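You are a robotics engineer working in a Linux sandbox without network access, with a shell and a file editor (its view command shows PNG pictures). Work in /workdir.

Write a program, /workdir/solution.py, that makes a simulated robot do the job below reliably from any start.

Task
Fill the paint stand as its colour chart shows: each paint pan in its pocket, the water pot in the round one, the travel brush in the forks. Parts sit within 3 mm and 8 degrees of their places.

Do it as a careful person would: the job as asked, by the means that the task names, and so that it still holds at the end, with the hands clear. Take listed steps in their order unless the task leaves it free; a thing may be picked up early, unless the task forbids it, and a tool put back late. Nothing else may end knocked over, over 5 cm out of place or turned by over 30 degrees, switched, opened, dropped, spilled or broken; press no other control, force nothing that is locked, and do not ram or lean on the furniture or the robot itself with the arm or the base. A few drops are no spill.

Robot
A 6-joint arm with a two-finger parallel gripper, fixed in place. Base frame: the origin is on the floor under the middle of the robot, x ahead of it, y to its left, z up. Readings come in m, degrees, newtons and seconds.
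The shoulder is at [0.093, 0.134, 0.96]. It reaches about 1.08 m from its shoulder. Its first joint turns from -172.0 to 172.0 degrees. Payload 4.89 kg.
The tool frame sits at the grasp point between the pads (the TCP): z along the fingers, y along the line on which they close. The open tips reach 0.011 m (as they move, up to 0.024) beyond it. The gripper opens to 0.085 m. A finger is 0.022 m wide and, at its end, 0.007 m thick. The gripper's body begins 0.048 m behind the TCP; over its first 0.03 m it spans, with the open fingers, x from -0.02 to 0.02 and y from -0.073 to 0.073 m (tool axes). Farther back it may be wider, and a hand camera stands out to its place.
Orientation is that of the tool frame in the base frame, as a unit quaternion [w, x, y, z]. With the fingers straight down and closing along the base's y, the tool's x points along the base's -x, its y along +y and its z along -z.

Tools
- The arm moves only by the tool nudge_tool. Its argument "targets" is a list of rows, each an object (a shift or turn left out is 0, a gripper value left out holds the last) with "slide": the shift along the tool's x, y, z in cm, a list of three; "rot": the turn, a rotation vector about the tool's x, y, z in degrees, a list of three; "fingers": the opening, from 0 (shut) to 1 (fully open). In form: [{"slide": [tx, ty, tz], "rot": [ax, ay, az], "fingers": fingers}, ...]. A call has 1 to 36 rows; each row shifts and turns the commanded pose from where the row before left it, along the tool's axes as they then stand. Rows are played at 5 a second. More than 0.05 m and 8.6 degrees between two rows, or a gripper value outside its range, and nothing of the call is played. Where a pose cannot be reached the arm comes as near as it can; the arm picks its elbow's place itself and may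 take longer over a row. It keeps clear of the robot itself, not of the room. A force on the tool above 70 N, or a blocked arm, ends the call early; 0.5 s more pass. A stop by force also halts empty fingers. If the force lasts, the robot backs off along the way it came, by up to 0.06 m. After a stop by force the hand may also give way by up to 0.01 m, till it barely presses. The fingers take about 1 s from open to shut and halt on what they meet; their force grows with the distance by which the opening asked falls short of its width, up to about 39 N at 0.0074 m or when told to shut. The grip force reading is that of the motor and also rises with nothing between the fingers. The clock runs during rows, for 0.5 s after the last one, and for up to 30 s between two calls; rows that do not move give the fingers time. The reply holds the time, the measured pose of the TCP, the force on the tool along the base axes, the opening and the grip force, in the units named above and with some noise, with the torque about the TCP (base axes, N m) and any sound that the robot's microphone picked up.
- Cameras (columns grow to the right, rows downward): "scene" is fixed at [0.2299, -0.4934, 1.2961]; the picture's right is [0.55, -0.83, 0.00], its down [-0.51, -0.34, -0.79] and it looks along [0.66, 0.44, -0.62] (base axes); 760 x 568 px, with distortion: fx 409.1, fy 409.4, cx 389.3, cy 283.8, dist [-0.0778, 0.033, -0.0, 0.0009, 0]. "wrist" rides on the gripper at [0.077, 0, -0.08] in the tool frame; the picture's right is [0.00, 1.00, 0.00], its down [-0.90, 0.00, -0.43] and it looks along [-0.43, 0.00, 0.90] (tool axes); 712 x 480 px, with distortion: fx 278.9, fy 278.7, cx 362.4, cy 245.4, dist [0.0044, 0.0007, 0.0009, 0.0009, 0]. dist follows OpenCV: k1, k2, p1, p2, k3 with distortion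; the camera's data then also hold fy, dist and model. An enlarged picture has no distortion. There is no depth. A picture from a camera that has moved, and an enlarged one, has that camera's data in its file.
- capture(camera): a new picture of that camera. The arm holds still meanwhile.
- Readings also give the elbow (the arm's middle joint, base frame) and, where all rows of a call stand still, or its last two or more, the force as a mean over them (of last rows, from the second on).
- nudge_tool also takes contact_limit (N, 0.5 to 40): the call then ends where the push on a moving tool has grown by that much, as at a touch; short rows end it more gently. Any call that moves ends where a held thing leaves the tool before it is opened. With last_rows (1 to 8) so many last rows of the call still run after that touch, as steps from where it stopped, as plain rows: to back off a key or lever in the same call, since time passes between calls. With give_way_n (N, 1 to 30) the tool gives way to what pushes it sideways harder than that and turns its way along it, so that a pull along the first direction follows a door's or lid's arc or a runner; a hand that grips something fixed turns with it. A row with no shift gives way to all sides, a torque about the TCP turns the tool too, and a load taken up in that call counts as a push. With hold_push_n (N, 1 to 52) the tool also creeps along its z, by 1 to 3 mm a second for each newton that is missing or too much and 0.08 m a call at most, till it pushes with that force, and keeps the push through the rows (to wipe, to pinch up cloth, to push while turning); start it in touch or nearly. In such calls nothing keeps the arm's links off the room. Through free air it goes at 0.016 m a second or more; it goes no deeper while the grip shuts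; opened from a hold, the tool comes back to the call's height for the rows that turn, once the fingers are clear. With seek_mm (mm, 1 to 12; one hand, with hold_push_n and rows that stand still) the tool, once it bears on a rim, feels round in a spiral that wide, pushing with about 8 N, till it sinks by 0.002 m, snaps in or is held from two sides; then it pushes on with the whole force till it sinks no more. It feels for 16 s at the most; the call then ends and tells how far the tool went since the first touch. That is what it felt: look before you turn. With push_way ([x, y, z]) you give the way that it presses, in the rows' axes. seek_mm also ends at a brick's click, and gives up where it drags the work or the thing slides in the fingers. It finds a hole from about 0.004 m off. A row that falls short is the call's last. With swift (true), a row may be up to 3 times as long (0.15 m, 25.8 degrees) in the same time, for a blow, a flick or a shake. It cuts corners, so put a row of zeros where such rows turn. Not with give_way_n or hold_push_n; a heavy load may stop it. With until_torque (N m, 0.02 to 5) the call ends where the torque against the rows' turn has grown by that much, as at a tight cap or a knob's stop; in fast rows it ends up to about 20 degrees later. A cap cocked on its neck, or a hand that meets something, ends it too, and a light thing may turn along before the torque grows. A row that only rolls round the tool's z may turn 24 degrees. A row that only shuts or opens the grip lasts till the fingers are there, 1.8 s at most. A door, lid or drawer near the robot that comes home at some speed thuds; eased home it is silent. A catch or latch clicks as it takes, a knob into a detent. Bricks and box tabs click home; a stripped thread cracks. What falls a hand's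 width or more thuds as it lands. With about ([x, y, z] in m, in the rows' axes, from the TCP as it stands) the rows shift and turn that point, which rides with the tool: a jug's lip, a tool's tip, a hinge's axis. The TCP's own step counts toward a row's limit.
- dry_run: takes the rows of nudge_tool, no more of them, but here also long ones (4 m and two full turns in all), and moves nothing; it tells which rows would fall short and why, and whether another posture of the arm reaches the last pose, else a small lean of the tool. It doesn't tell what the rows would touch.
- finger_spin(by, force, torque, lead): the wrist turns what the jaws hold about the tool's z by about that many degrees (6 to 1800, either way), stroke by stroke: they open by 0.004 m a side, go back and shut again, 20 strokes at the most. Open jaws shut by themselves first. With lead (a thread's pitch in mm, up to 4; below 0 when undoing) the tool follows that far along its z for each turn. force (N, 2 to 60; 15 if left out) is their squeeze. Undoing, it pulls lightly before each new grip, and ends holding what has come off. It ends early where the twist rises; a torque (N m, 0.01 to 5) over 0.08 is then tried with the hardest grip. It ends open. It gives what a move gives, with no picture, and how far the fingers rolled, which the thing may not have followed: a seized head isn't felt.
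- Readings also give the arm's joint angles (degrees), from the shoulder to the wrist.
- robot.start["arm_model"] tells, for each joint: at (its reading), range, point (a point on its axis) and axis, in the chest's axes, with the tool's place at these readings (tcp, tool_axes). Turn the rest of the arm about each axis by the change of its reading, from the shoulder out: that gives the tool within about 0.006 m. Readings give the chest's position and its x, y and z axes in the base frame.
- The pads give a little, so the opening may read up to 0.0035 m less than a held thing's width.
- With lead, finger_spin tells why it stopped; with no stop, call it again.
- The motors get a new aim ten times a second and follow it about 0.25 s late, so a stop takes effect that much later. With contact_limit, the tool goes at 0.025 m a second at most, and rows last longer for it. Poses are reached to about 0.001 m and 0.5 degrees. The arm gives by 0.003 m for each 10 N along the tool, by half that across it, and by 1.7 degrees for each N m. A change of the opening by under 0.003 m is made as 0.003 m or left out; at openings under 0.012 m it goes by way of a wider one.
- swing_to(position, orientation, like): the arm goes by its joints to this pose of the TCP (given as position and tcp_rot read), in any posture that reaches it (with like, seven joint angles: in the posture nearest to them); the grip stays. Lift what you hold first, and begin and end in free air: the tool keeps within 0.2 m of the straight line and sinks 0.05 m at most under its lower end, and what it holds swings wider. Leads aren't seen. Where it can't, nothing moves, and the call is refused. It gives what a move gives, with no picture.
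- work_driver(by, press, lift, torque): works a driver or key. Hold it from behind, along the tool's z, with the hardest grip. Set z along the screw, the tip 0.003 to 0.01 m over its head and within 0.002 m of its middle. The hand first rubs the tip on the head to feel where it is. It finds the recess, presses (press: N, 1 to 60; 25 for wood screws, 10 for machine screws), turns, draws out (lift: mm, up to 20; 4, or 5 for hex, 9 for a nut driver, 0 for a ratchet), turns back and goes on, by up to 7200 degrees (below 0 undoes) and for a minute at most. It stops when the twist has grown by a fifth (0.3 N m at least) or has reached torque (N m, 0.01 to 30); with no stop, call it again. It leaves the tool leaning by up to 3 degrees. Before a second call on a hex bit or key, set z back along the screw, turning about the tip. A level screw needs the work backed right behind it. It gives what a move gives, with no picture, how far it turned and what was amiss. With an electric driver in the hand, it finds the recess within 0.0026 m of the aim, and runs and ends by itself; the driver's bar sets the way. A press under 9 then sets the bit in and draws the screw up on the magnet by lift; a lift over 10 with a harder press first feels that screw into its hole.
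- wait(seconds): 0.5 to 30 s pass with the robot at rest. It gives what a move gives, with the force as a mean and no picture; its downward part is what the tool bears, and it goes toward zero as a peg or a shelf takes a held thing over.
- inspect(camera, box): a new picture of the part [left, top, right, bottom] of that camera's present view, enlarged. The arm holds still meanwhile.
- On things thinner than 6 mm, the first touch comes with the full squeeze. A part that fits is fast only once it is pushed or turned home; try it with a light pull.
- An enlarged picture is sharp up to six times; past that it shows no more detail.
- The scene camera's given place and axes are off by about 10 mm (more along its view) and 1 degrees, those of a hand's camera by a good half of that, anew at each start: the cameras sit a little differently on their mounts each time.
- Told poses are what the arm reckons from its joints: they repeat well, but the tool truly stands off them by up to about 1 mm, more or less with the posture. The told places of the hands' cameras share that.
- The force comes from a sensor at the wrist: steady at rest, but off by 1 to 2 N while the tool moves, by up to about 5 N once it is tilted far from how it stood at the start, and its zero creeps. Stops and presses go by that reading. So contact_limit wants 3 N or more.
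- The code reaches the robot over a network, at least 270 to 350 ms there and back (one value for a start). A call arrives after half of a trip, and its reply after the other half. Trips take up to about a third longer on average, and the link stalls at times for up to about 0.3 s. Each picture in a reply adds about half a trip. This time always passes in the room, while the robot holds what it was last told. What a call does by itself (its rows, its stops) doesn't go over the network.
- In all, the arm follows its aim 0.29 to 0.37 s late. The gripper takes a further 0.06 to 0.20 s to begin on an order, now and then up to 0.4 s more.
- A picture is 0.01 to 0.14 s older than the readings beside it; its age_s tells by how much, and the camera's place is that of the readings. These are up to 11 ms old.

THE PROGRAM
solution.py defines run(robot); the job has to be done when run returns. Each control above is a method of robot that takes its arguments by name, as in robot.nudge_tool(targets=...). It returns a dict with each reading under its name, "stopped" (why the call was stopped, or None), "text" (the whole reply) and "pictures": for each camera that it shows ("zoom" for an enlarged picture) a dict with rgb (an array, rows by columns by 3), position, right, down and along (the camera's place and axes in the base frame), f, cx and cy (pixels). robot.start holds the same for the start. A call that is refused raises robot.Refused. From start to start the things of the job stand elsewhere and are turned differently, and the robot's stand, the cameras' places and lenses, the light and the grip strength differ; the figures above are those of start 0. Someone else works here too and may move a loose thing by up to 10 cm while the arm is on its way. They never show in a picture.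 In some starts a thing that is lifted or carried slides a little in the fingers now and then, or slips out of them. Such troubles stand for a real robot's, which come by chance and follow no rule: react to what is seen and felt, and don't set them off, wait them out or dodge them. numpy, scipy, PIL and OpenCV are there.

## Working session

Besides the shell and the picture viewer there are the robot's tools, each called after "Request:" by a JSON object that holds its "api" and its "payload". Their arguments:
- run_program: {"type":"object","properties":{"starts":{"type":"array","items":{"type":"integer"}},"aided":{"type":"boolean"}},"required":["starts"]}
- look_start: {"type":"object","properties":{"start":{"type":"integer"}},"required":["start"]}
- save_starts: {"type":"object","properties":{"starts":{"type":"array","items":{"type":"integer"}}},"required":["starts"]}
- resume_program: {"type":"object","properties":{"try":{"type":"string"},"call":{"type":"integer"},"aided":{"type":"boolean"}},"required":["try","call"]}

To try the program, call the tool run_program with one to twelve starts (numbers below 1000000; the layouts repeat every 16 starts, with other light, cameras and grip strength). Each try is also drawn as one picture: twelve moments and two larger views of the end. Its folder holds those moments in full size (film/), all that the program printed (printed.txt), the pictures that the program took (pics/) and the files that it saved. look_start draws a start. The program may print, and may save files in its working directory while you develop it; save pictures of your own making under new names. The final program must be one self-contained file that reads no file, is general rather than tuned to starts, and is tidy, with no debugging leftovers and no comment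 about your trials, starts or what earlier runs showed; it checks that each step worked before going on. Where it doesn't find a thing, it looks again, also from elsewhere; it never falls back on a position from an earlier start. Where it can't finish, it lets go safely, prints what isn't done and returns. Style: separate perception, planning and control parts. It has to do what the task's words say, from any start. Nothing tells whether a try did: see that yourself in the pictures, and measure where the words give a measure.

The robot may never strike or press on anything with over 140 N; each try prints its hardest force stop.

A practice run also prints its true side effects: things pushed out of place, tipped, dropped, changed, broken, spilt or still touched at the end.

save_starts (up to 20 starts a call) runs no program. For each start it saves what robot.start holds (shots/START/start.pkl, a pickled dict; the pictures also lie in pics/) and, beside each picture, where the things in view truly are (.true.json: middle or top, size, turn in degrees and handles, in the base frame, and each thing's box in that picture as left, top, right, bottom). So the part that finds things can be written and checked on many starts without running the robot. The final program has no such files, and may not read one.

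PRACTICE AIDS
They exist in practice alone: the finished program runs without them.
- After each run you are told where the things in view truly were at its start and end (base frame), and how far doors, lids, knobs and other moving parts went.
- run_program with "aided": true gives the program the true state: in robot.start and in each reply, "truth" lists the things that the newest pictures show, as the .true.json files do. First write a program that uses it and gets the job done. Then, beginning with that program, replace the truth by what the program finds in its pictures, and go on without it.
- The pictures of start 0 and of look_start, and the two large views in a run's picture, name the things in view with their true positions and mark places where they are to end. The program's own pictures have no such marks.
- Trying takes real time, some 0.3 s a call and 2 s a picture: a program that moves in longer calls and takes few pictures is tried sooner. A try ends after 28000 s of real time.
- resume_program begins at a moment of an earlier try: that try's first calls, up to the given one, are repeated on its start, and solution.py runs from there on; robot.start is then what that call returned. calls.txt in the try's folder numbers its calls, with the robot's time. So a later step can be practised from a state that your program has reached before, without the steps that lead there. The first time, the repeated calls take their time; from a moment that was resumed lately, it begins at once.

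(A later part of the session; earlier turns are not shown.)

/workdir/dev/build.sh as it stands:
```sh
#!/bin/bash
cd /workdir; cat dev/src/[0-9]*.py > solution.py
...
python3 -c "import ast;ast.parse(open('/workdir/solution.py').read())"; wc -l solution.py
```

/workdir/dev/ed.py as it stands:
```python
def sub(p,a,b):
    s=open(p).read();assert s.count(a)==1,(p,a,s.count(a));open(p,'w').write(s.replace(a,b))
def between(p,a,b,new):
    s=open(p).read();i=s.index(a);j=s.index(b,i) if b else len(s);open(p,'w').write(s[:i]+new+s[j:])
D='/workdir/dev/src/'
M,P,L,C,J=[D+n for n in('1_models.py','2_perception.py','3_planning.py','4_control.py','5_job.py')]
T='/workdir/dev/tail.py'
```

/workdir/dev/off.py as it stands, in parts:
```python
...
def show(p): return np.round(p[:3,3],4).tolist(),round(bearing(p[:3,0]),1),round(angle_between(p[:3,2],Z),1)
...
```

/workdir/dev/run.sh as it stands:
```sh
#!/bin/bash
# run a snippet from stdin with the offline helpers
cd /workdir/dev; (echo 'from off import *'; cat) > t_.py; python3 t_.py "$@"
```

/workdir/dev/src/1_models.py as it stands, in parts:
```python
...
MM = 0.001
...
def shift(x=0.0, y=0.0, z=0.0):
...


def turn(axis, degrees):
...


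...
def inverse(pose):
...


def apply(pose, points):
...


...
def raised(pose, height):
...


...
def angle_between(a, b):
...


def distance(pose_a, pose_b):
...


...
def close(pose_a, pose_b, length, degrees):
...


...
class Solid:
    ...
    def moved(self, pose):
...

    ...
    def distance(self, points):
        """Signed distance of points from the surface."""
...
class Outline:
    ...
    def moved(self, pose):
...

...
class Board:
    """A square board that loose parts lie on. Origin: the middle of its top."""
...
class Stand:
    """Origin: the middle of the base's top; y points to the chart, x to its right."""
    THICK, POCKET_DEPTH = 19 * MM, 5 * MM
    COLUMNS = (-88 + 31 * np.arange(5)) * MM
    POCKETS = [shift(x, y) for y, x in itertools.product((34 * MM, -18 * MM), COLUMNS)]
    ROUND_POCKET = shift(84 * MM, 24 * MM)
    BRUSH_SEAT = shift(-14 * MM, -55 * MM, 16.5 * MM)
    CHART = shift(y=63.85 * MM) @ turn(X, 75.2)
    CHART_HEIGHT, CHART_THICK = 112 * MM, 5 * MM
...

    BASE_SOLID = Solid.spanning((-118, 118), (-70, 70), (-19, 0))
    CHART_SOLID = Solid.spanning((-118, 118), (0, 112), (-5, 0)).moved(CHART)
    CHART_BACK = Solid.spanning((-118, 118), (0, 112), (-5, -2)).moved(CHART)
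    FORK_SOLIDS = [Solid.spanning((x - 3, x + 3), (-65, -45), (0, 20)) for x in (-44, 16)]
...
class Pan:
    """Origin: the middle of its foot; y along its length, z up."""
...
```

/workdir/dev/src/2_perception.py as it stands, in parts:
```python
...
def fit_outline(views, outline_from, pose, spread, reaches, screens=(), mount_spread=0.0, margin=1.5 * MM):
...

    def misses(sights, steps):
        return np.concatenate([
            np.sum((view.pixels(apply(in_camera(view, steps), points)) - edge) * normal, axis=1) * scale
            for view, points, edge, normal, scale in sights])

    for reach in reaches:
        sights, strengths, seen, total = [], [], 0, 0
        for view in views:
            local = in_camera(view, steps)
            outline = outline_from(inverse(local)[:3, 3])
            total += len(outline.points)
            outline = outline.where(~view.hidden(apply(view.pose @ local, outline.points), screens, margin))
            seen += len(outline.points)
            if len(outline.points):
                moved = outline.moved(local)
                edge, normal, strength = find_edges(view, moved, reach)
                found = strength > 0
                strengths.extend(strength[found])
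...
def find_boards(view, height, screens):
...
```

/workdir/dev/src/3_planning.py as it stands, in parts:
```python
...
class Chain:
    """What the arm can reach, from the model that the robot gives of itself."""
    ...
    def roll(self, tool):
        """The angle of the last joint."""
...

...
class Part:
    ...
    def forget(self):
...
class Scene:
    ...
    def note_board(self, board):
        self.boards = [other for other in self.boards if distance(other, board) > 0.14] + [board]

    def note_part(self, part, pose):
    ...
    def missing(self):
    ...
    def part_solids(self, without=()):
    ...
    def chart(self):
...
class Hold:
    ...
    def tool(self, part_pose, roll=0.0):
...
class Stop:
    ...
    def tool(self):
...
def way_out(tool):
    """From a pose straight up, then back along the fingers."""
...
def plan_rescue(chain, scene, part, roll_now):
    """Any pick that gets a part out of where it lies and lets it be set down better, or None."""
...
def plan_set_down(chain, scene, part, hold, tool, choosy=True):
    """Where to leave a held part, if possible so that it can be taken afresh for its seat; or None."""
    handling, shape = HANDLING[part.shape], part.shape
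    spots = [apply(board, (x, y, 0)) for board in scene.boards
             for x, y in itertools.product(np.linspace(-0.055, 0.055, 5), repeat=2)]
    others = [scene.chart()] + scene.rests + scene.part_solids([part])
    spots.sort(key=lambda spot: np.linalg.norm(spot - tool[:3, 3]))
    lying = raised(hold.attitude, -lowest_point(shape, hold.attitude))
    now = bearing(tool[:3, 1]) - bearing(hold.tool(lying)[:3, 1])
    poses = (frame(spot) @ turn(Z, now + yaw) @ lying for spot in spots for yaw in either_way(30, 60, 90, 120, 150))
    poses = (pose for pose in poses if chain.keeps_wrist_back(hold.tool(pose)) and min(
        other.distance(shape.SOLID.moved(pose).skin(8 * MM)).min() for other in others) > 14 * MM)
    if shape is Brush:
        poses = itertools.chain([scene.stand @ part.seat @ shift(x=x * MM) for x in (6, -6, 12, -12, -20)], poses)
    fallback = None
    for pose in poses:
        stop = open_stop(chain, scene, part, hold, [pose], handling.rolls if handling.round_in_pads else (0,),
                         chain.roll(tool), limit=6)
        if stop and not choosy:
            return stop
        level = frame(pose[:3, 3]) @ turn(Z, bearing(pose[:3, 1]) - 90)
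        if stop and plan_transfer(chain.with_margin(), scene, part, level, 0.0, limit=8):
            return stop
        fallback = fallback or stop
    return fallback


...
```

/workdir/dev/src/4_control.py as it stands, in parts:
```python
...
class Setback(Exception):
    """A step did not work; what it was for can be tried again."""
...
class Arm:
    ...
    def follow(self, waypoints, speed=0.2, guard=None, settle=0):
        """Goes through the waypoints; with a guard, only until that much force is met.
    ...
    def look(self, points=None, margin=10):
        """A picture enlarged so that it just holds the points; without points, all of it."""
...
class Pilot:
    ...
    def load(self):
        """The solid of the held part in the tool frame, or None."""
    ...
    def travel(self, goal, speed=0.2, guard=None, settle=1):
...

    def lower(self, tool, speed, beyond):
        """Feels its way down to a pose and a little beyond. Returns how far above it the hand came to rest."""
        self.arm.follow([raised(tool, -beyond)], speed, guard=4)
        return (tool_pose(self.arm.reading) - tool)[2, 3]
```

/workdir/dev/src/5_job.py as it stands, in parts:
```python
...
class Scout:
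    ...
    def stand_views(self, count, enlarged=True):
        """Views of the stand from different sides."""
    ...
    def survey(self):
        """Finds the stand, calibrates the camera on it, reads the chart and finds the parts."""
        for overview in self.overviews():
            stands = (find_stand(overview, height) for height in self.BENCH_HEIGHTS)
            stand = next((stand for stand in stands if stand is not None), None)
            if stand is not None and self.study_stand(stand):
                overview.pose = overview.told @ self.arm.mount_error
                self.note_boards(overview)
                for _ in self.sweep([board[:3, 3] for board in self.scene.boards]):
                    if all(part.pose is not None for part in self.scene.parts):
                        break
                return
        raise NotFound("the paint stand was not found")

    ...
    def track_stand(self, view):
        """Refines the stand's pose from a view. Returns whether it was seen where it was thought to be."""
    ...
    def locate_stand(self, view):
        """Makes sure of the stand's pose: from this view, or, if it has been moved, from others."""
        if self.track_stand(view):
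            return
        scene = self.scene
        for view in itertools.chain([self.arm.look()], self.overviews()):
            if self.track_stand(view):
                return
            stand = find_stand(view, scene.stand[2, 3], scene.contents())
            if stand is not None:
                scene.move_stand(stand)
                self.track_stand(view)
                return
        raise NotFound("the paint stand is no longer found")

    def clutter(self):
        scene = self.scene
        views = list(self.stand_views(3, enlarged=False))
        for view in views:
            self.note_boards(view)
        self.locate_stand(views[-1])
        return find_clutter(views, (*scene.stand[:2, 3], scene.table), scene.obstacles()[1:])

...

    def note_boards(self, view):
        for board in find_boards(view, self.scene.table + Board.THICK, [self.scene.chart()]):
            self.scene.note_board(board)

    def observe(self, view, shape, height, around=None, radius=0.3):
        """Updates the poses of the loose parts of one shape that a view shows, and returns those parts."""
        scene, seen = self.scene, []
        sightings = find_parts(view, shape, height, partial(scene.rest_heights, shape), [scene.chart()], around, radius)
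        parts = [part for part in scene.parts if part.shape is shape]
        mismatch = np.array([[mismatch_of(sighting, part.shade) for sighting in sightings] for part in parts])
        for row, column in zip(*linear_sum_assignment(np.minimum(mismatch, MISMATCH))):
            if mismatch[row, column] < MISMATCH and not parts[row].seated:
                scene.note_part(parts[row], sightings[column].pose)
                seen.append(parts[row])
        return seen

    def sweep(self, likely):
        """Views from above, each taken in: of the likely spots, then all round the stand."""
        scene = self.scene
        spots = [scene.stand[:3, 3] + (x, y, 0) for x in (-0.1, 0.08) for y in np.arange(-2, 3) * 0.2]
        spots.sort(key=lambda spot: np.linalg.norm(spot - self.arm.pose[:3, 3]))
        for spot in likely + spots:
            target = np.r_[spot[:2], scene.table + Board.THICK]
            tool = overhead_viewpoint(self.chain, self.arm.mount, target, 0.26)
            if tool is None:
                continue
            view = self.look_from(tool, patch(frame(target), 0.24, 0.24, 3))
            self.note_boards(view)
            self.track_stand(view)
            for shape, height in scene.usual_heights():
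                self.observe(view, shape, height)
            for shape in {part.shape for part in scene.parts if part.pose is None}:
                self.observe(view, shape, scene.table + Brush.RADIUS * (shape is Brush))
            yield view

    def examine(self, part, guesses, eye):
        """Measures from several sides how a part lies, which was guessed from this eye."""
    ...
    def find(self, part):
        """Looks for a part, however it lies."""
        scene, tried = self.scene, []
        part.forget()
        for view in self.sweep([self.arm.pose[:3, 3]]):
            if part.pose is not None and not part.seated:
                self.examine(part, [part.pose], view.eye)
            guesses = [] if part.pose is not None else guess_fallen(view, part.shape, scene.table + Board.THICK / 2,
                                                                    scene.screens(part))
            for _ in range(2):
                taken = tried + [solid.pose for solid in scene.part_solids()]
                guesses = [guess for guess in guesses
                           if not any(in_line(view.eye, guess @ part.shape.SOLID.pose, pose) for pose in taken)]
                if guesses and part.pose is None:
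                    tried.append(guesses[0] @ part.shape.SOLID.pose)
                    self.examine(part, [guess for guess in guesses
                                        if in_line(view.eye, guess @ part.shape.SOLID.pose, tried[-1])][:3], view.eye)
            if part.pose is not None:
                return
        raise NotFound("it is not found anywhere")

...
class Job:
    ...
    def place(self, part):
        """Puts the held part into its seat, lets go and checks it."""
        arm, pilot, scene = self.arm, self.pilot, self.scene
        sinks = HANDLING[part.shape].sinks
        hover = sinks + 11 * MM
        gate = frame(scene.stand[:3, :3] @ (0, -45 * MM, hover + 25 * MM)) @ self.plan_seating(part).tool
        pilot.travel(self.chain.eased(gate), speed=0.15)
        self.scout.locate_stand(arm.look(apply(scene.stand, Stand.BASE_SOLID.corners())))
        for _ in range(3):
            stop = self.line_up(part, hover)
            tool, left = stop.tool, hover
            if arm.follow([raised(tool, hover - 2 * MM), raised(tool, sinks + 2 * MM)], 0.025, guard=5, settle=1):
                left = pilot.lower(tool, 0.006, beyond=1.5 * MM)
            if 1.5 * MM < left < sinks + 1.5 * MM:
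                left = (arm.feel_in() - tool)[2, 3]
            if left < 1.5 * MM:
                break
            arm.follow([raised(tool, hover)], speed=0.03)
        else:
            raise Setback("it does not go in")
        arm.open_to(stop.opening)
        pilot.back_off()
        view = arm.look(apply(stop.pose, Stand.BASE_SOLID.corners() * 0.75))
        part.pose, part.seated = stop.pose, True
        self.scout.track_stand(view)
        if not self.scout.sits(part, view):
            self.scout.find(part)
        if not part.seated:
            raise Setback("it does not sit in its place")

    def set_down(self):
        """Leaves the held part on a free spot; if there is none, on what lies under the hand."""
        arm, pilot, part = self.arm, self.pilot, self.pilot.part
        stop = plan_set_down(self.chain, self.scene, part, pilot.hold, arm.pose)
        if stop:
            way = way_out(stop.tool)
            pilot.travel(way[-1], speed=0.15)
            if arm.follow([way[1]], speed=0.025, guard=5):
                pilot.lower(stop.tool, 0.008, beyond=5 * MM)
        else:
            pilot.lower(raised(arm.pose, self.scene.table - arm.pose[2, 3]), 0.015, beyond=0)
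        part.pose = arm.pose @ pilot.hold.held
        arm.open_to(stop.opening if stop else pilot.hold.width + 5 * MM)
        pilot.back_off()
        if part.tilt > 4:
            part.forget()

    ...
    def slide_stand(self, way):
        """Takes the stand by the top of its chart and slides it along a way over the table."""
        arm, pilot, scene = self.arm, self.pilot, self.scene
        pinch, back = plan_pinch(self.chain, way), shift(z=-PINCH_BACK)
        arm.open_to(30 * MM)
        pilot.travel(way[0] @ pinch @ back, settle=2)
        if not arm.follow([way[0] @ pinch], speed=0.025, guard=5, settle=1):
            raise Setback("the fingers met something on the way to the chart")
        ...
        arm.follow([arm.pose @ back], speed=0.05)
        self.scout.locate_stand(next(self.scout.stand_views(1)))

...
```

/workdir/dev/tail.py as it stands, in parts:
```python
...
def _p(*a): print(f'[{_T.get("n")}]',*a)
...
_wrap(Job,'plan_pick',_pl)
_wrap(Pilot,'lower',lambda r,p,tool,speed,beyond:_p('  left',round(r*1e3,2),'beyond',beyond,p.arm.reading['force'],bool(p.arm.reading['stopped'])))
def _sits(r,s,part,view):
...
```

View /tmp/a.png

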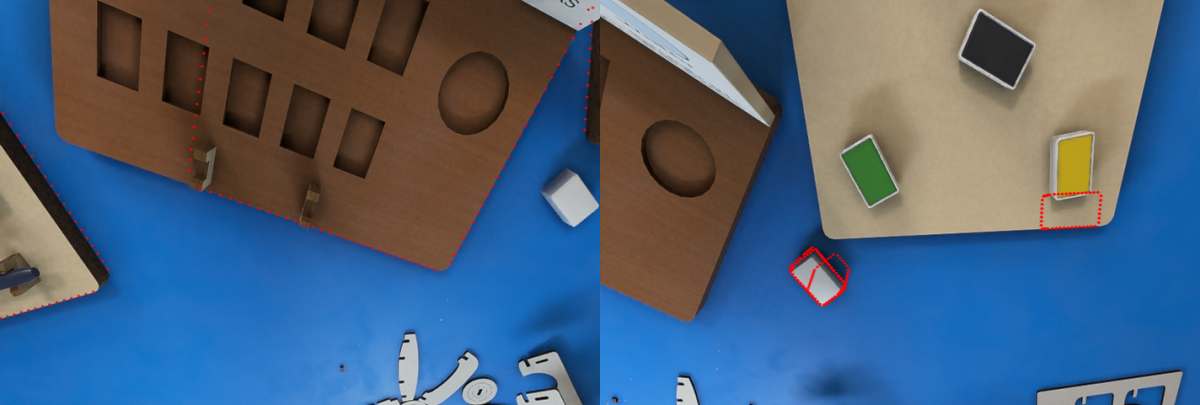

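```bash
cd /workdir/dev; cat > /tmp/e.py <<'E'
import sys; sys.path.insert(0,'/workdir/dev')
from ed import *
sub(L,'''        self.boards = [other for other in self.boards if distance(other, board) > 0.14] + [board]
''','''        """Takes a board in if a loose part lies on it and it is not the stand."""
        laden = any(Board.SOLID.moved(board).distance(part.pose[None, :3, 3])[0] < 6 * MM
                    for part in self.missing() if part.pose is not None)
        if laden and Stand.BASE_SOLID.moved(self.stand).distance(board[None, :3, 3])[0] > 0.06:
            self.boards = [other for other in self.boards if distance(other, board) > 0.14] + [board]
''')
sub(L,'''    others = [scene.chart()] + scene.rests + scene.part_solids([part])
    spots.sort(key=lambda spot: np.linalg.norm(spot - tool[:3, 3]))
''','''    spots.sort(key=lambda spot: np.linalg.norm(spot - tool[:3, 3]))
    spots += [] if shape is Brush else [apply(scene.stand, Stand.FREE_SPOT)]
    others = [scene.chart()] + scene.rests + scene.part_solids([part])
''')
sub(M,'''    BRUSH_SEAT =''','''    FREE_SPOT = np.array([84, -32, 0]) * MM
    BRUSH_SEAT =''')
between(J,'    def note_boards','    def observe','''    def boards_in(self, view):
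        return find_boards(view, self.scene.table + Board.THICK, [self.scene.chart()])

''')
sub(J,'''                self.note_boards(overview)
''','')
sub(J,'for board in self.scene.boards]):','for board in self.boards_in(overview)]):')
sub(J,'''        for view in views:
            self.note_boards(view)
''','')
sub(J,'''            self.note_boards(view)
            self.track_stand(view)
''','''            self.track_stand(view)
''')
sub(J,'''            yield view

    def examine''','''            for board in self.boards_in(view):
                scene.note_board(board)
            yield view

    def examine''')
between(J,'        stop = plan_set_down','        part.pose = arm.pose @','''        stop = plan_set_down(self.chain, self.scene, part, pilot.hold, arm.pose)
        if stop:
            pilot.travel(way_out(stop.tool)[-1], speed=0.15)
        depth = (arm.pose if stop is None else stop.tool)[2, 3] - self.scene.table
        if stop is None or arm.follow(way_out(stop.tool)[1:2], speed=0.025, guard=5):
            if arm.follow([raised(arm.pose, -depth - 10 * MM)], speed=0.008, guard=4):
                raise Setback("there is nothing under it to set it on")
''')
sub(C,'''    def lower(self, tool, speed, beyond):
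        """Feels its way down to a pose and a little beyond. Returns how far above it the hand came to rest."""
        self.arm.follow([raised(tool, -beyond)], speed, guard=4)
''','''    def lower(self, tool):
        """Feels its way down to a pose and a little beyond. Returns how far above it the hand came to rest."""
        self.arm.follow([raised(tool, -1.5 * MM)], speed=0.006, guard=4)
''')
sub(J,'pilot.lower(tool, 0.006, beyond=1.5 * MM)','pilot.lower(tool)')
sub(T,"lambda r,p,tool,speed,beyond:_p('  left',round(r*1e3,2),'beyond',beyond,","lambda r,p,tool:_p('  left',round(r*1e3,2),'- 0',")
sub(J,'''            part.forget()

    def recover''','''            part.forget()

    def recover''')
sub(J,'''        self.scout.locate_stand(next(self.scout.stand_views(1)))''','''        self.scout.locate_stand(next(self.scout.stand_views(1)))''')
sub(J,'''        if not arm.follow([way[0] @ pinch], speed''','''        self.scout.locate_stand(arm.look())
        if not close(scene.stand @ pinch @ back, arm.pose, 4 * MM, 3):
            return
        if not arm.follow([way[0] @ pinch], speed''')
E
python3 /tmp/e.py; ./build.sh 3; ./run.sh <<'E'
L,view,scene=load('011_start12');sc=scene(22);sc.boards=sc.boards[:2]
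ch=Chain(pickle.load(open('/workdir/shots/12/start.pkl','rb')))
p=shift(.983,.05,.763)@turn(Z,-57)@turn(Y,180)
for pose,shape,k in ((p,Pan,2),(raised(p@Pan.SOLID.pose@turn(Y,90)@inverse(Pan.SOLID.pose),.003),Pan,2),(raised(p@Pan.SOLID.pose@turn(Y,-90)@inverse(Pan.SOLID.pose),.003),Pan,2),(raised(p@Pan.SOLID.pose@turn(X,90)@inverse(Pan.SOLID.pose),.0085),Pan,2),(shift(.97,.06,.768)@turn(X,90),Pot,10),(shift(.97,.06,.782)@turn(X,180),Pot,10)):
    part=sc.parts[k];part.pose=pose;t=time.time();r=plan_rescue(ch,sc,part,0)
    if r is None: print('none',time.time()-t);continue
    print('pick lean %.0f w %.3f cost %.1f %.1f  %.1fs'%(angle_between(r.tool[:3,2],-Z),r.hold.width,r.hold.cost,r.cost,time.time()-t),end='');d=plan_set_down(ch,sc,part,r.hold,r.tool)
    print('  down',show(d.pose)[0],'tilt %.0f lean %.0f roll %.0f camup %.2f %.1fs'%(show(d.pose)[2],angle_between(d.tool[:3,2],-Z),ch.roll(d.tool),d.tool[2,0],time.time()-t));part.pose=None
E
```

```text
2170 solution.py
pick lean 24 w 0.030 cost 48.4 0.2  0.3s  down [0.9244, 0.1443, 0.7772] tilt 100 lean 56 roll -158 camup 0.83 0.4s
pick lean 24 w 0.030 cost 8.4 0.2  0.2s  down [0.9244, 0.1443, 0.7672] tilt 10 lean 56 roll -158 camup 0.83 0.4s
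pick lean 8 w 0.013 cost 41.6 0.1  0.3s  down [0.8969, 0.1168, 0.7751] tilt 90 lean 8 roll 119 camup -0.14 0.5s
pick lean 24 w 0.019 cost 8.4 0.3  0.1s  down [0.9244, 0.1443, 0.7682] tilt 10 lean 56 roll -158 camup 0.83 0.2s
pick lean 32 w 0.036 cost 8.0 0.4  0.1s  down [0.9244, 0.1443, 0.7662] tilt 2 lean 56 roll -155 camup 0.83 0.2s
pick lean 24 w 0.036 cost 48.4 0.1  0.4s  down [0.9252, -0.2898, 0.7888] tilt 100 lean 56 roll 124 camup 0.83 0.6s
```

```bash
cd /workdir && wc -l dev/src/*.py dev/tail.py solution.py && cat dev/build.sh && cat dev/tail.py
```

```text
   411 dev/src/1_models.py
   492 dev/src/2_perception.py
   584 dev/src/3_planning.py
   156 dev/src/4_control.py
   426 dev/src/5_job.py
   100 dev/tail.py
  2170 solution.py
  4339 total
#!/bin/bash
cd /workdir; cat dev/src/[0-9]*.py > solution.py
if [ "$1" != final ]; then echo "VERBOSE=0;DROPS=${1:-0}" >> solution.py; cat dev/tail.py >> solution.py; fi
python3 -c "import ast;ast.parse(open('/workdir/solution.py').read())"; wc -l solution.py


# ---- development logging ----
import pickle as _pk, time as _tm, traceback as _tb
_LOG=[];_T={}
def _r(v,k=1): return np.round(np.asarray(v,float),k).tolist()
def _sh(p): return f"{_r(p[:3,3]*1e3)} yaw {bearing(p[:3,0]):.1f} tilt {angle_between(p[:3,2],Z):.1f}"
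class _Spy:
    def __init__(s,r): s.r=r;s.start=r.start;s.Refused=r.Refused;s.n=0
    def drop(s,kw):
        j=_JOB[0];rows=kw['targets'];part=j.pilot.part
        if not j.pilot.load() or len(kw)>1 or len(rows)<12 or 'place' not in [f.name for f in _tb.extract_stack()]: return None
        done=_T.setdefault('dropped',[]);rng=_T.setdefault('rng',np.random.default_rng(int(j.scene.stand[0,3]*1e7)))
        if part in done or (part.shape is Pan and (sum(p.shape is Pan for p in done)>=DROPS or rng.random()>.5)): return None
        done.append(part);k=int(rng.integers(1,len(rows)-4));w=j.pilot.hold.width
        rows=[dict(r) for r in rows[:k+4]];rows[k]['fingers']=(w+.012)/.085
        s.r.nudge_tool(targets=rows);s.n+=1
        o=dict(s.r.nudge_tool(targets=[{'fingers':max(w-.007,0)/.085},{}]));o['stopped']='test drop';_p('! TEST DROP',part.name,'at',o['position']);return o
    def __getattr__(s,k):
        def f(**kw):
            o=(s.drop(kw) if k=='nudge_tool' and DROPS else None) or getattr(s.r,k)(**kw);s.n+=1
            if 'time' in o:_T['t']=o['time']
            _T['n']=s.n
            if o.get('truth') and k=='inspect': _T['truth']=o['truth']
            ls=[l for l in o['text'].split('\n') if k!='inspect' and not l.startswith(('joints allow','the tool went','time','position','tcp_rot','torque','joint','elbow','chest','finger_f','mean f','force','gripper_w')) and 'as much as was asked' not in l]
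            if ls: print(f'   [{s.n}]',k,ls,'width',o.get('gripper_width'))
            return o
        return f
def _wrap(owner,name,after):
    old=getattr(owner,name) if not isinstance(owner,dict) else owner[name]
    def new(*a,**k):
        r=old(*a,**k);after(r,*a,**k);return r
    if isinstance(owner,dict): owner[name]=new
    else: setattr(owner,name,new)
_N=[0]
def _look(v,arm,*a,**k):
    v.index=len(_LOG)
    _LOG.append(dict(call=_T.get('n'),t=_T.get('t'),focal=v.focal,centre=v.centre,told=v.told,tool=v.tool,opening=v.opening,err=arm.mount_error,truth=_T.get('truth'),notes=[],
        scene=_snap()))
_JOB=[]
def _snap():
    sc=_JOB[0].scene
    if sc.stand is None: return None
    pl=_JOB[0].pilot
    return dict(stand=sc.stand,table=sc.table,boards=list(sc.boards),load=pl.load() and (pl.part.shape.__name__,pl.hold.held),parts=[dict(name=p.name,shape=p.shape.__name__,shade=p.shade,pose=p.pose,seated=p.seated) for p in sc.parts])
_wrap(Arm,'look',_look)
def _p(*a): print(f'[{_T.get("n")}]',*a)
def _hand(r,view,shape,exp,*a,**k):
    _LOG[view.index]['notes'].append(('hand',shape.__name__,exp,r))
    if r is not None:
        ax=frame(exp[:3,3],view.tool[:3,:3]);d=inverse(ax)@r@inverse(exp)@ax
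        _p(f'  v{view.index} in hand',_r(d[:3,3]*1e3,2),_r(rotation_between(np.eye(4),d)))
    else: _p(f'! v{view.index} NOT SEEN in hand')
_wrap(globals(),'see_in_hand',_hand)
def _cal(r,views,stands): 
    e=inverse(views[0].told)@views[0].pose
    _p('! calibration FAILED' if r is None else 'calibrated '+_sh(r),len(views),'mount',_r(e[:3,3]*1e3),_r(rotation_between(np.eye(4),e),2))
_wrap(globals(),'calibrate',_cal)
_wrap(globals(),'fit_outline',lambda r,*a,**k:_T.update(fit0=_T.get('fit'),fit=r))
_ts=Scout.track_stand
def _ts2(s,view):
    a=s.scene.stand;r=_ts(s,view);d=inverse(a)@s.scene.stand;f=max(_T['fit'],_T['fit0'],key=lambda f:f.support)
    who=_tb.extract_stack()[-2].name
    if r or who!='search': _p(' ' if r else '!',f'v{view.index} track {who} {r} sup {f.support:.2f} seen {f.seen:.2f}',_r(d[:3,3]*1e3,2),_r(rotation_between(np.eye(4),d),2))
    return r
Scout.track_stand=_ts2
_wrap(globals(),'find_stand',lambda r,v,*a:_JOB[0].scene.parts[0].shade is not None and _p(f'! v{v.index} find_stand',r is not None and _sh(r)))
def _pl(r,job,part):
    s=r[0];_p(f't={_T["t"]} {part.name}',_sh(part.pose),f'direct {r[1]} hold {s.hold.width*1e3:.0f}/{s.hold.cost:.1f} roll {s.roll} open {s.opening*1e3:.0f} cost {s.cost:.1f}')
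_wrap(Job,'plan_pick',_pl)
_wrap(Pilot,'lower',lambda r,p,tool:_p('  left',round(r*1e3,2),'- 0',p.arm.reading['force'],bool(p.arm.reading['stopped'])))
def _sits(r,s,part,view):
    if part.pose is None: return
    o,a=s.scene.seat_error(part,part.pose)
    if not r or _tb.extract_stack()[-3].name=='place': _p(' ' if r else '!',f'v{view.index} sits',part.name,_r(o*1e3),round(a,1),r,f'sup {_T["fit"].support:.2f} seen {_T["fit"].seen:.2f}')
_wrap(Scout,'sits',_sits)
def _true(name):
    return [(t['name'][:6],t['centre'],t['yaw'],t.get('tilt')) for t in _T.get('truth') or [] if np.linalg.norm(np.array(t['centre'])-name)<.02 and 'board' not in t['name']]
def _ex(r,s,part,guesses,eye):
    _LOG[-1]['notes'].append(('examine',s.scene.parts.index(part),guesses,eye,part.pose))
    c=apply(guesses[0],part.shape.SOLID.pose[:3,3])
    _p('!',f'v{len(_LOG)-1} examined',part.name,len(guesses),_r(c*1e3,0),'->',part.pose is not None and (_r(part.solid.pose[:3,3]*1e3),round(bearing(part.pose[:3,0])),round(part.tilt)),_true(c))
_wrap(Scout,'examine',_ex)
_fi=Arm.feel_in
def _fi2(arm):
    a=arm.pose;r=_fi(arm);_p('  left',round((r-a)[2,3]*1e3,2),'felt 9 tool',_r((inverse(a)@r)[:3,3]*1e3,2),arm.reading['force']);return r
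Arm.feel_in=_fi2
_wrap(Job,'slide_stand',lambda r,j,way:_p('! slid from',_sh(way[0]),'goal',_sh(way[-1]),'got',_sh(j.scene.stand)))
_wrap(Job,'set_down',lambda r,j:_p('! set down',_sh(j.arm.pose@j.pilot.hold.held),'lean',round(angle_between(j.arm.pose[:3,2],-Z))))
_wrap(Job,'__init__',lambda r,j,*a:_JOB.append(j))
_run=run
def run(robot):
    import sys,io
    _T['verbose']=VERBOSE
    t0=_tm.time();out=sys.stdout;sys.stdout=open('log.txt','w',buffering=1)
    try: _run(_Spy(robot))
    except Exception: _tb.print_exc(file=sys.stdout);print('CRASH',file=out)
    finally:
        _pk.dump(_LOG,open('log.pkl','wb'));sys.stdout=out
        j=_JOB[0];print('seated',sum(p.seated for p in j.scene.parts),'real s',int(_tm.time()-t0),'pics',len(_LOG))
```

```bash
cd /workdir && cat dev/src/1_models.py
```

```text
"""Fill the paint stand as its colour chart shows.

The hand camera finds the stand, is calibrated against it and reads the chart.
Each part is then picked, measured in the fingers, lowered into its place under
a force guard and checked in a new picture.

Sections: geometry, shapes, perception, planning, control, the job.
Lengths are in metres and angles in degrees; poses are 4 x 4 matrices.
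"""
import copy
import itertools
from dataclasses import dataclass, field, replace
from functools import lru_cache, partial

import cv2
import numpy as np
from scipy import fft
from scipy.ndimage import gaussian_filter1d, maximum_filter
from scipy.optimize import least_squares, linear_sum_assignment
from scipy.spatial.transform import Rotation

MM = 0.001
DEG = np.pi / 180
X, Y, Z = np.eye(3)


# =============================================================================
# Geometry
# =============================================================================

def frame(position=(0, 0, 0), rotation=np.eye(3)):
    pose = np.eye(4)
    pose[:3, :3], pose[:3, 3] = rotation, position
    return pose


def shift(x=0.0, y=0.0, z=0.0):
    return frame((x, y, z))


def turn(axis, degrees):
    return frame(rotation=cv2.Rodrigues(np.asarray(axis, float) * degrees * DEG)[0])


def twist(step):
    """The pose made of a shift step[:3] and a rotation vector step[3:] (radians)."""
    return frame(step[:3], cv2.Rodrigues(np.array(step[3:6], float))[0])


def inverse(pose):
    return frame(-pose[:3, :3].T @ pose[:3, 3], pose[:3, :3].T)


def apply(pose, points):
    return np.asarray(points) @ pose[:3, :3].T + pose[:3, 3]


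def unit(vectors):
    return vectors / np.maximum(np.linalg.norm(vectors, axis=-1, keepdims=True), 1e-12)


def raised(pose, height):
    return shift(z=height) @ pose


def bearing(vector):
    return np.arctan2(vector[1], vector[0]) / DEG


def angle_between(a, b):
    return np.arccos(np.clip(unit(a) @ unit(b), -1, 1)) / DEG


def distance(pose_a, pose_b):
    return np.linalg.norm(pose_a[:3, 3] - pose_b[:3, 3])


def rotation_between(pose_a, pose_b):
    """Rotation vector in degrees, in the axes of a, that leads from a to b."""
    return Rotation.from_matrix(pose_a[:3, :3].T @ pose_b[:3, :3]).as_rotvec(degrees=True)


def close(pose_a, pose_b, length, degrees):
    return distance(pose_a, pose_b) < length and np.linalg.norm(rotation_between(pose_a, pose_b)) < degrees


def in_line(eye, pose, other):
    """Whether two poses lie at about the same place as seen from an eye."""
    return np.linalg.norm(np.cross(unit(pose[:3, 3] - eye), other[:3, 3] - eye)) < 11 * MM


def pointing_down(heading):
    """Fingers straight down, with the hand camera on the side of this heading."""
    return turn(Z, heading) @ turn(X, 180)


@dataclass
class Solid:
    """A box, or a cylinder round its own z."""
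    pose: np.ndarray
    half: np.ndarray
    round: bool = False

    @classmethod
    def spanning(cls, x, y, z, round=False):
        """From the ranges along the three axes, in millimetres."""
        ends = np.sort([x, y, z], axis=1) * MM
        return cls(frame(ends.mean(axis=1)), np.diff(ends)[:, 0] / 2, round)

    def moved(self, pose):
        return Solid(pose @ self.pose, self.half, self.round)

    def corners(self):
        return apply(self.pose, self.half * list(itertools.product((-1, 1), repeat=3)))

    def bottom(self):
        return self.corners()[:, 2].min()

    def distance(self, points):
        """Signed distance of points from the surface."""
        local = np.abs(apply(inverse(self.pose), points))
        if self.round:
            over = np.c_[np.hypot(local[:, 0], local[:, 1]), local[:, 2]] - self.half[1:]
        else:
            over = local - self.half
        return np.linalg.norm(np.maximum(over, 0), axis=1) + np.minimum(over.max(axis=1), 0)

    def hides(self, eye, points, margin):
        """Which of the points lie behind or inside the solid, seen from the eye."""
        back = inverse(self.pose)
        start = apply(back, eye)
        rays = apply(back, points) - start + 1e-12
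        ends = [(side * (self.half + margin) - start) / rays for side in (-1, 1)]
        enter, leave = np.minimum(*ends).max(axis=1), np.maximum(*ends).min(axis=1)
        return (enter < leave) & (enter < 1) & (leave > 0)

    def skin(self, spacing):
        """Points that cover the surface."""
        ticks = [np.linspace(-h, h, int(np.ceil(2 * h / spacing)) + 1) for h in self.half]
        points = np.stack(np.meshgrid(*ticks), axis=-1).reshape(-1, 3)
        points = points[np.isclose(np.abs(points), self.half).any(axis=1)]
        if self.round:
            radius = np.hypot(points[:, 0], points[:, 1])
            points[:, :2] *= (self.half[0] / np.maximum(radius, self.half[0]))[:, None]
        return apply(self.pose, points)


# Colour changes that mark an edge, as weights on red, green and blue.
LIGHTER = np.array([1, 1, 1]) / 3
BLUER = np.array([-0.5, 0, 0.5])
WHITER = np.array([0, 0.3, 0.7])
ANY_CHANGE = np.zeros(3)


@dataclass
class Outline:
    """Samples of edges: each has a direction along it, one across it, and the
    colour change met in crossing it (either way round unless it is signed)."""
    points: np.ndarray
    along: np.ndarray
    across: np.ndarray
    tint: np.ndarray
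    signed: np.ndarray

    @classmethod
    def of(cls, points, along, across, tint, signed=True):
        points = np.atleast_2d(points)
        spread = [np.broadcast_to(v, points.shape) for v in (along, across, tint)]
        return cls(points, *spread, np.full(len(points), signed and bool(np.any(tint))))

    @classmethod
    def line(cls, start, end, across, tint, signed=True, spacing=4 * MM, trim=1.5 * MM):
        start, end = np.asarray(start, float), np.asarray(end, float)
        length, along = np.linalg.norm(end - start), unit(end - start)
        steps = np.linspace(trim, length - trim, max(2, int(round(length / spacing))))
        return cls.of(start + steps[:, None] * along, along, across, tint, signed)

    @classmethod
    def rectangle(cls, width, length, tint, **options):
        sides = []
        for out, along, depth, span in ((X, Y, width, length), (Y, X, length, width)):
            for way in (out, -out):
                middle = way * depth / 2
                sides.append(cls.line(middle - along * span / 2, middle + along * span / 2,
                                      way, tint, **options))
        return cls.join(sides)

    @classmethod
    def circle(cls, radius, tint, signed=True, count=36):
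        angles = np.linspace(0, 2 * np.pi, count, endpoint=False)
        out = np.c_[np.cos(angles), np.sin(angles), 0 * angles]
        return cls.of(radius * out, np.cross(Z, out), out, tint, signed)

    @classmethod
    def join(cls, outlines):
        return cls(*(np.concatenate(same) for same in zip(*(vars(o).values() for o in outlines))))

    def moved(self, pose):
        rotation = pose[:3, :3].T
        return Outline(apply(pose, self.points), self.along @ rotation, self.across @ rotation,
                       self.tint, self.signed)

    def where(self, keep):
        return Outline(*(values[keep] for values in vars(self).values()))

    def lowered(self, eye, near, far):
        """Moved down by one amount where its outer side faces the eye, by another elsewhere."""
        facing = np.sum((eye - self.points) * self.across, axis=1) > 0
        return Outline.join([self.where(facing).moved(shift(z=-near)), self.where(~facing).moved(shift(z=-far))])


# =============================================================================
# Shapes of the hand and of the kit
# =============================================================================

class Hand:
    """The gripper, in the tool frame."""
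    WIDEST = 85 * MM
    LINK = 57.5 * MM

    @classmethod
    def reach(cls, opening):
        """How far the finger tips stand beyond the tool's origin."""
        return np.sqrt(cls.LINK ** 2 - (opening / 2 - 5.5 * MM) ** 2) - 33 * MM

    @classmethod
    def fingers(cls, opening):
        inner, tip = opening / 2 / MM, cls.reach(opening) / MM
        solids = []
        for side in (-1, 1):
            for half, thick, low, high in ((11, 7, 0, 40), (8, 13.5, 7, 42), (14, 32, 42, 62)):
                solids.append(Solid.spanning((-half, half), (side * inner, side * (inner + thick)),
                                             (tip - low, tip - high)))
            solids.append(Solid.spanning((-20, 20), (side * min(inner, 7), side * (inner + 38)),
                                         (tip - 60, tip - 74)))
        return solids

    BODY = [Solid.spanning((-20, 20), (-73, 73), (-95, -48)),
            Solid.spanning((-39, 39), (-39, 39), (-240, -92), round=True),
            Solid.spanning((-58, -32), (-20, 20), (-128, -84))]
    CAMERA = Solid.spanning((58, 108), (-20, 20), (-132, -72))
    WRIST = Solid.spanning((-60, 60), (-60, 60), (-340, -220), round=True)

    @classmethod
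    @lru_cache
    def skin(cls, opening):
        """Points on the hand, and the extra room that each one is to be given."""
        fingers = cls.fingers(opening)
        fine = np.vstack([solid.skin(4 * MM) for solid in fingers[:2] + fingers[4:6]])
        coarse = np.vstack([solid.skin(11 * MM) for solid in fingers[2:4] + fingers[6:] + cls.BODY + [cls.CAMERA]]
                           + [cls.WRIST.skin(25 * MM)])
        return np.vstack([fine, coarse]), np.r_[np.zeros(len(fine)), np.full(len(coarse), 3 * MM)]


class Board:
    """A square board that loose parts lie on. Origin: the middle of its top."""
    SIDE, THICK = 170 * MM, 16 * MM
    SOLID = Solid.spanning((-85, 85), (-85, 85), (-16, 0))
    PATTERN = Outline.rectangle(SIDE, SIDE, BLUER, spacing=6 * MM, trim=8 * MM)

    @classmethod
    def outline(cls, eye):
        return cls.PATTERN.lowered(eye, cls.THICK, 0)


class Stand:
    """Origin: the middle of the base's top; y points to the chart, x to its right."""
    THICK, POCKET_DEPTH = 19 * MM, 5 * MM
    COLUMNS = (-88 + 31 * np.arange(5)) * MM
    POCKETS = [shift(x, y) for y, x in itertools.product((34 * MM, -18 * MM), COLUMNS)]
    ROUND_POCKET = shift(84 * MM, 24 * MM)
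    FREE_SPOT = np.array([84, -32, 0]) * MM
    BRUSH_SEAT = shift(-14 * MM, -55 * MM, 16.5 * MM)
    CHART = shift(y=63.85 * MM) @ turn(X, 75.2)
    CHART_HEIGHT, CHART_THICK = 112 * MM, 5 * MM
    SWATCHES = [shift(x, y) for y, x in itertools.product((87.1 * MM, 35.8 * MM), COLUMNS)]

    BASE_SOLID = Solid.spanning((-118, 118), (-70, 70), (-19, 0))
    CHART_SOLID = Solid.spanning((-118, 118), (0, 112), (-5, 0)).moved(CHART)
    CHART_BACK = Solid.spanning((-118, 118), (0, 112), (-5, -2)).moved(CHART)
    FORK_SOLIDS = [Solid.spanning((x - 3, x + 3), (-65, -45), (0, 20)) for x in (-44, 16)]
    EXTENT = np.vstack([BASE_SOLID.corners(), apply(CHART, np.c_[COLUMNS, np.full(5, 103 * MM), np.zeros(5)])])

    RECESSES = [Outline.rectangle(19.4 * MM, 30.25 * MM, LIGHTER, trim=2.5 * MM).moved(p) for p in POCKETS]
    RECESSES.append(Outline.circle(18.2 * MM, LIGHTER, count=28).moved(ROUND_POCKET))
    BORDER = Outline.rectangle(236 * MM, 140 * MM, WHITER, spacing=5 * MM, trim=9 * MM)
    BORDER = BORDER.where(BORDER.points[:, 1] < 60 * MM)
    CHART_FOOT = Outline.line(-118 * MM * X, 118 * MM * X, Y, WHITER, spacing=7 * MM).moved(CHART @ shift(y=2 * MM))
    PRINT = Outline.join([Outline.rectangle(23.9 * MM, 32 * MM, ANY_CHANGE, spacing=9 * MM, trim=4 * MM)
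                          .moved(s) for s in SWATCHES]).moved(CHART)

    @classmethod
    def empty_recesses(cls, contents):
        return [recess for k, recess in enumerate(cls.RECESSES) if k not in [seat for seat, _, _ in contents]]

    @classmethod
    def outline(cls, eye, contents=()):
        """contents: the number of the seat, the shape and the pose of each part that sits in the stand."""
        edges = Outline.join(cls.empty_recesses(contents) + [cls.BORDER.lowered(eye, cls.THICK, 0)])
        if unit(apply(inverse(cls.CHART), eye))[2] > 0.2:
            edges = Outline.join([edges, cls.CHART_FOOT, cls.PRINT])
        for _, shape, pose in contents:
            edges = edges.where(~shape.SOLID.moved(pose).hides(eye, edges.points, 1.5 * MM))
        paints = [Pan.paint_outline(np.zeros(3), apply(inverse(pose), eye), spacing=4 * MM).moved(pose)
                  for _, shape, pose in contents if shape is Pan]
        edges = Outline.join([edges] + paints)
        tall = [shape.SOLID.moved(pose) for _, shape, pose in contents if shape is not Pan]
        for solid in tall + cls.FORK_SOLIDS + [cls.CHART_BACK]:
            edges = edges.where(~solid.hides(eye, edges.points, 1.5 * MM))
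        return edges


class Pan:
    """Origin: the middle of its foot; y along its length, z up."""
    WIDTH, LENGTH, HEIGHT = 19 * MM, 30 * MM, 13 * MM
    SOLID = Solid.spanning((-9.5, 9.5), (-15, 15), (0, 13))
    PATTERN = Outline.rectangle(17.6 * MM, 28.6 * MM, ANY_CHANGE, spacing=2 * MM)
    PATTERN_HEIGHT, YAW_RANGE, SLIDE = HEIGHT, 180, 12 * MM
    ATTITUDES = [np.eye(4), turn(Y, 180), turn(Y, 90), turn(X, 90)]

    END_WALL = Outline.join(
        [Outline.line(np.array([-6.5, 14.15, 0]) * MM, np.array([6.5, 14.15, 0]) * MM, Y, -WHITER,
                      spacing=0.8 * MM, trim=0)]
        + [Outline.line(np.array([side * 9.05, 13.0, 1.5]) * MM, np.array([side * 9.55, 13.7, 11.5]) * MM,
                        side * X, -WHITER, spacing=1.2 * MM, trim=0) for side in (-1, 1)])

    @classmethod
    def outline(cls, eye):
        """Its silhouette, from any side."""
        half, middle = np.array([9.2, 14.7, 6.5]) * MM, cls.SOLID.pose[:3, 3]
        edges = []
        for (first, second, along), signs in itertools.product(itertools.permutations(np.eye(3)),
                                                               itertools.product((-1, 1), repeat=2)):
            shown, averted = signs[0] * first, signs[1] * second
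            if (eye - middle) @ shown > half @ first and (eye - middle) @ averted <= half @ second:
                ends = [middle + half * (shown + averted + way * along) for way in (-1, 1)]
                edges.append(Outline.line(*ends, averted, ANY_CHANGE, spacing=2.5 * MM, trim=2 * MM))
        return Outline.join(edges)

    @classmethod
    def paint_outline(cls, colour, eye, spacing=1.5 * MM):
        """The paint lies a little below the rim, which hides its near edges."""
        tint = np.maximum(1.15 * max(colour.max(), 150) - colour, 0)
        edges = Outline.rectangle(17 * MM, 28.1 * MM, tint / tint.sum(), spacing=spacing, trim=2 * MM)
        return edges.moved(shift(z=cls.HEIGHT)).lowered(eye, 0.3 * MM, 0.8 * MM)

    @classmethod
    def held_outline(cls, colour, eye, near_end_only=False):
        """What shows between the pads: the paint, and the end wall that faces the eye."""
        paint = cls.paint_outline(colour, eye)
        if near_end_only:
            paint = paint.where(paint.across[:, 1] * eye[1] > 0)
        return Outline.join([paint, cls.END_WALL.moved(turn(Z, 180 * (eye[1] < 0)))])


class Pot:
    """Origin: the middle of its foot; z up."""
    RADIUS, BORE, HEIGHT = 18 * MM, 15 * MM, 32 * MM
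    SOLID = Solid.spanning((-18, 18), (-18, 18), (0, 32), round=True)
    PATTERN = Outline.join([Outline.circle(RADIUS, ANY_CHANGE, count=48),
                            Outline.circle(BORE, LIGHTER, count=48)])
    PATTERN_HEIGHT, YAW_RANGE, SLIDE = HEIGHT, 0, 9 * MM
    ATTITUDES = [np.eye(4), turn(X, 180), turn(X, 90)]

    @classmethod
    def outline(cls, eye):
        ring = Outline.circle(cls.RADIUS, ANY_CHANGE, count=60)
        near = np.sum((eye - ring.points) * ring.across, axis=1) > 0
        rim = shift(z=cls.HEIGHT)
        edges = [ring.where(near != (eye[2] > cls.HEIGHT)).moved(rim), ring.where(near != (eye[2] < 0))]
        if unit(eye - cls.HEIGHT * Z)[2] > 0.25:
            edges.append(Outline.circle(cls.BORE, LIGHTER, count=40).moved(rim))
        offset = np.hypot(eye[0], eye[1])
        if offset > 2.5 * cls.RADIUS:
            for side in (-1, 1):
                out = apply(turn(Z, bearing(eye) + side * np.arccos(cls.RADIUS / offset) / DEG), X)
                foot = cls.RADIUS * out
                edges.append(Outline.line(foot, foot + cls.HEIGHT * Z, out, ANY_CHANGE))
        return Outline.join(edges)


class Brush:
    """Origin: on its axis, midway between the points where it rests; x to the tip."""
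    RADIUS, FERRULE_RADIUS = 4.5 * MM, 3.5 * MM
    BUTT, SHOULDER, HAIR, TIP = np.array([-48.3, 44.8, 64.7, 86.2]) * MM
    REST_HEIGHT = 16.5 * MM
    SOLID = Solid.spanning((-48.3, 86.2), (-4.5, 4.5), (-4.5, 4.5))
    REST_SOLIDS = [Solid.spanning((x - 3, x + 3), (-10, 10), (-16.5, 3.5)) for x in (-30, 30)]
    PATTERN_HEIGHT, YAW_RANGE, SLIDE = 0, 360, 33 * MM
    ATTITUDES = [np.eye(4)]

    @classmethod
    def outline(cls, eye):
        up = unit(eye * (0, 1, 1))
        profile = [((cls.BUTT, 3 * MM), (cls.BUTT + 7 * MM, cls.RADIUS), BLUER),
                   ((cls.BUTT + 7 * MM, cls.RADIUS), (cls.SHOULDER, cls.RADIUS), BLUER),
                   ((cls.SHOULDER, cls.FERRULE_RADIUS), (cls.HAIR, cls.FERRULE_RADIUS), BLUER),
                   ((cls.HAIR + 6 * MM, 3.8 * MM), (cls.TIP, 0.3 * MM), ANY_CHANGE)]
        edges = [Outline.line(a * X + r * out, b * X + s * out, out, tint, signed=False, spacing=3 * MM)
                 for (a, r), (b, s), tint in profile for out in (np.cross(X, up), -np.cross(X, up))]
        for x, radius, tint in ((cls.BUTT, 3 * MM, ANY_CHANGE),
                                (cls.SHOULDER, cls.RADIUS if eye[0] < cls.SHOULDER else cls.FERRULE_RADIUS,
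                                 LIGHTER),
                                (cls.HAIR, cls.FERRULE_RADIUS, -BLUER)):
            side = -up if x == cls.BUTT and eye[0] < x else up
            spokes = np.array([apply(turn(X, a), side) for a in np.linspace(-45, 45, 8)])
            edges.append(Outline.of(x * X + radius * spokes, np.cross(X, spokes), X, tint))
        return Outline.join(edges)


Brush.PATTERN = Brush.outline(Z)
```

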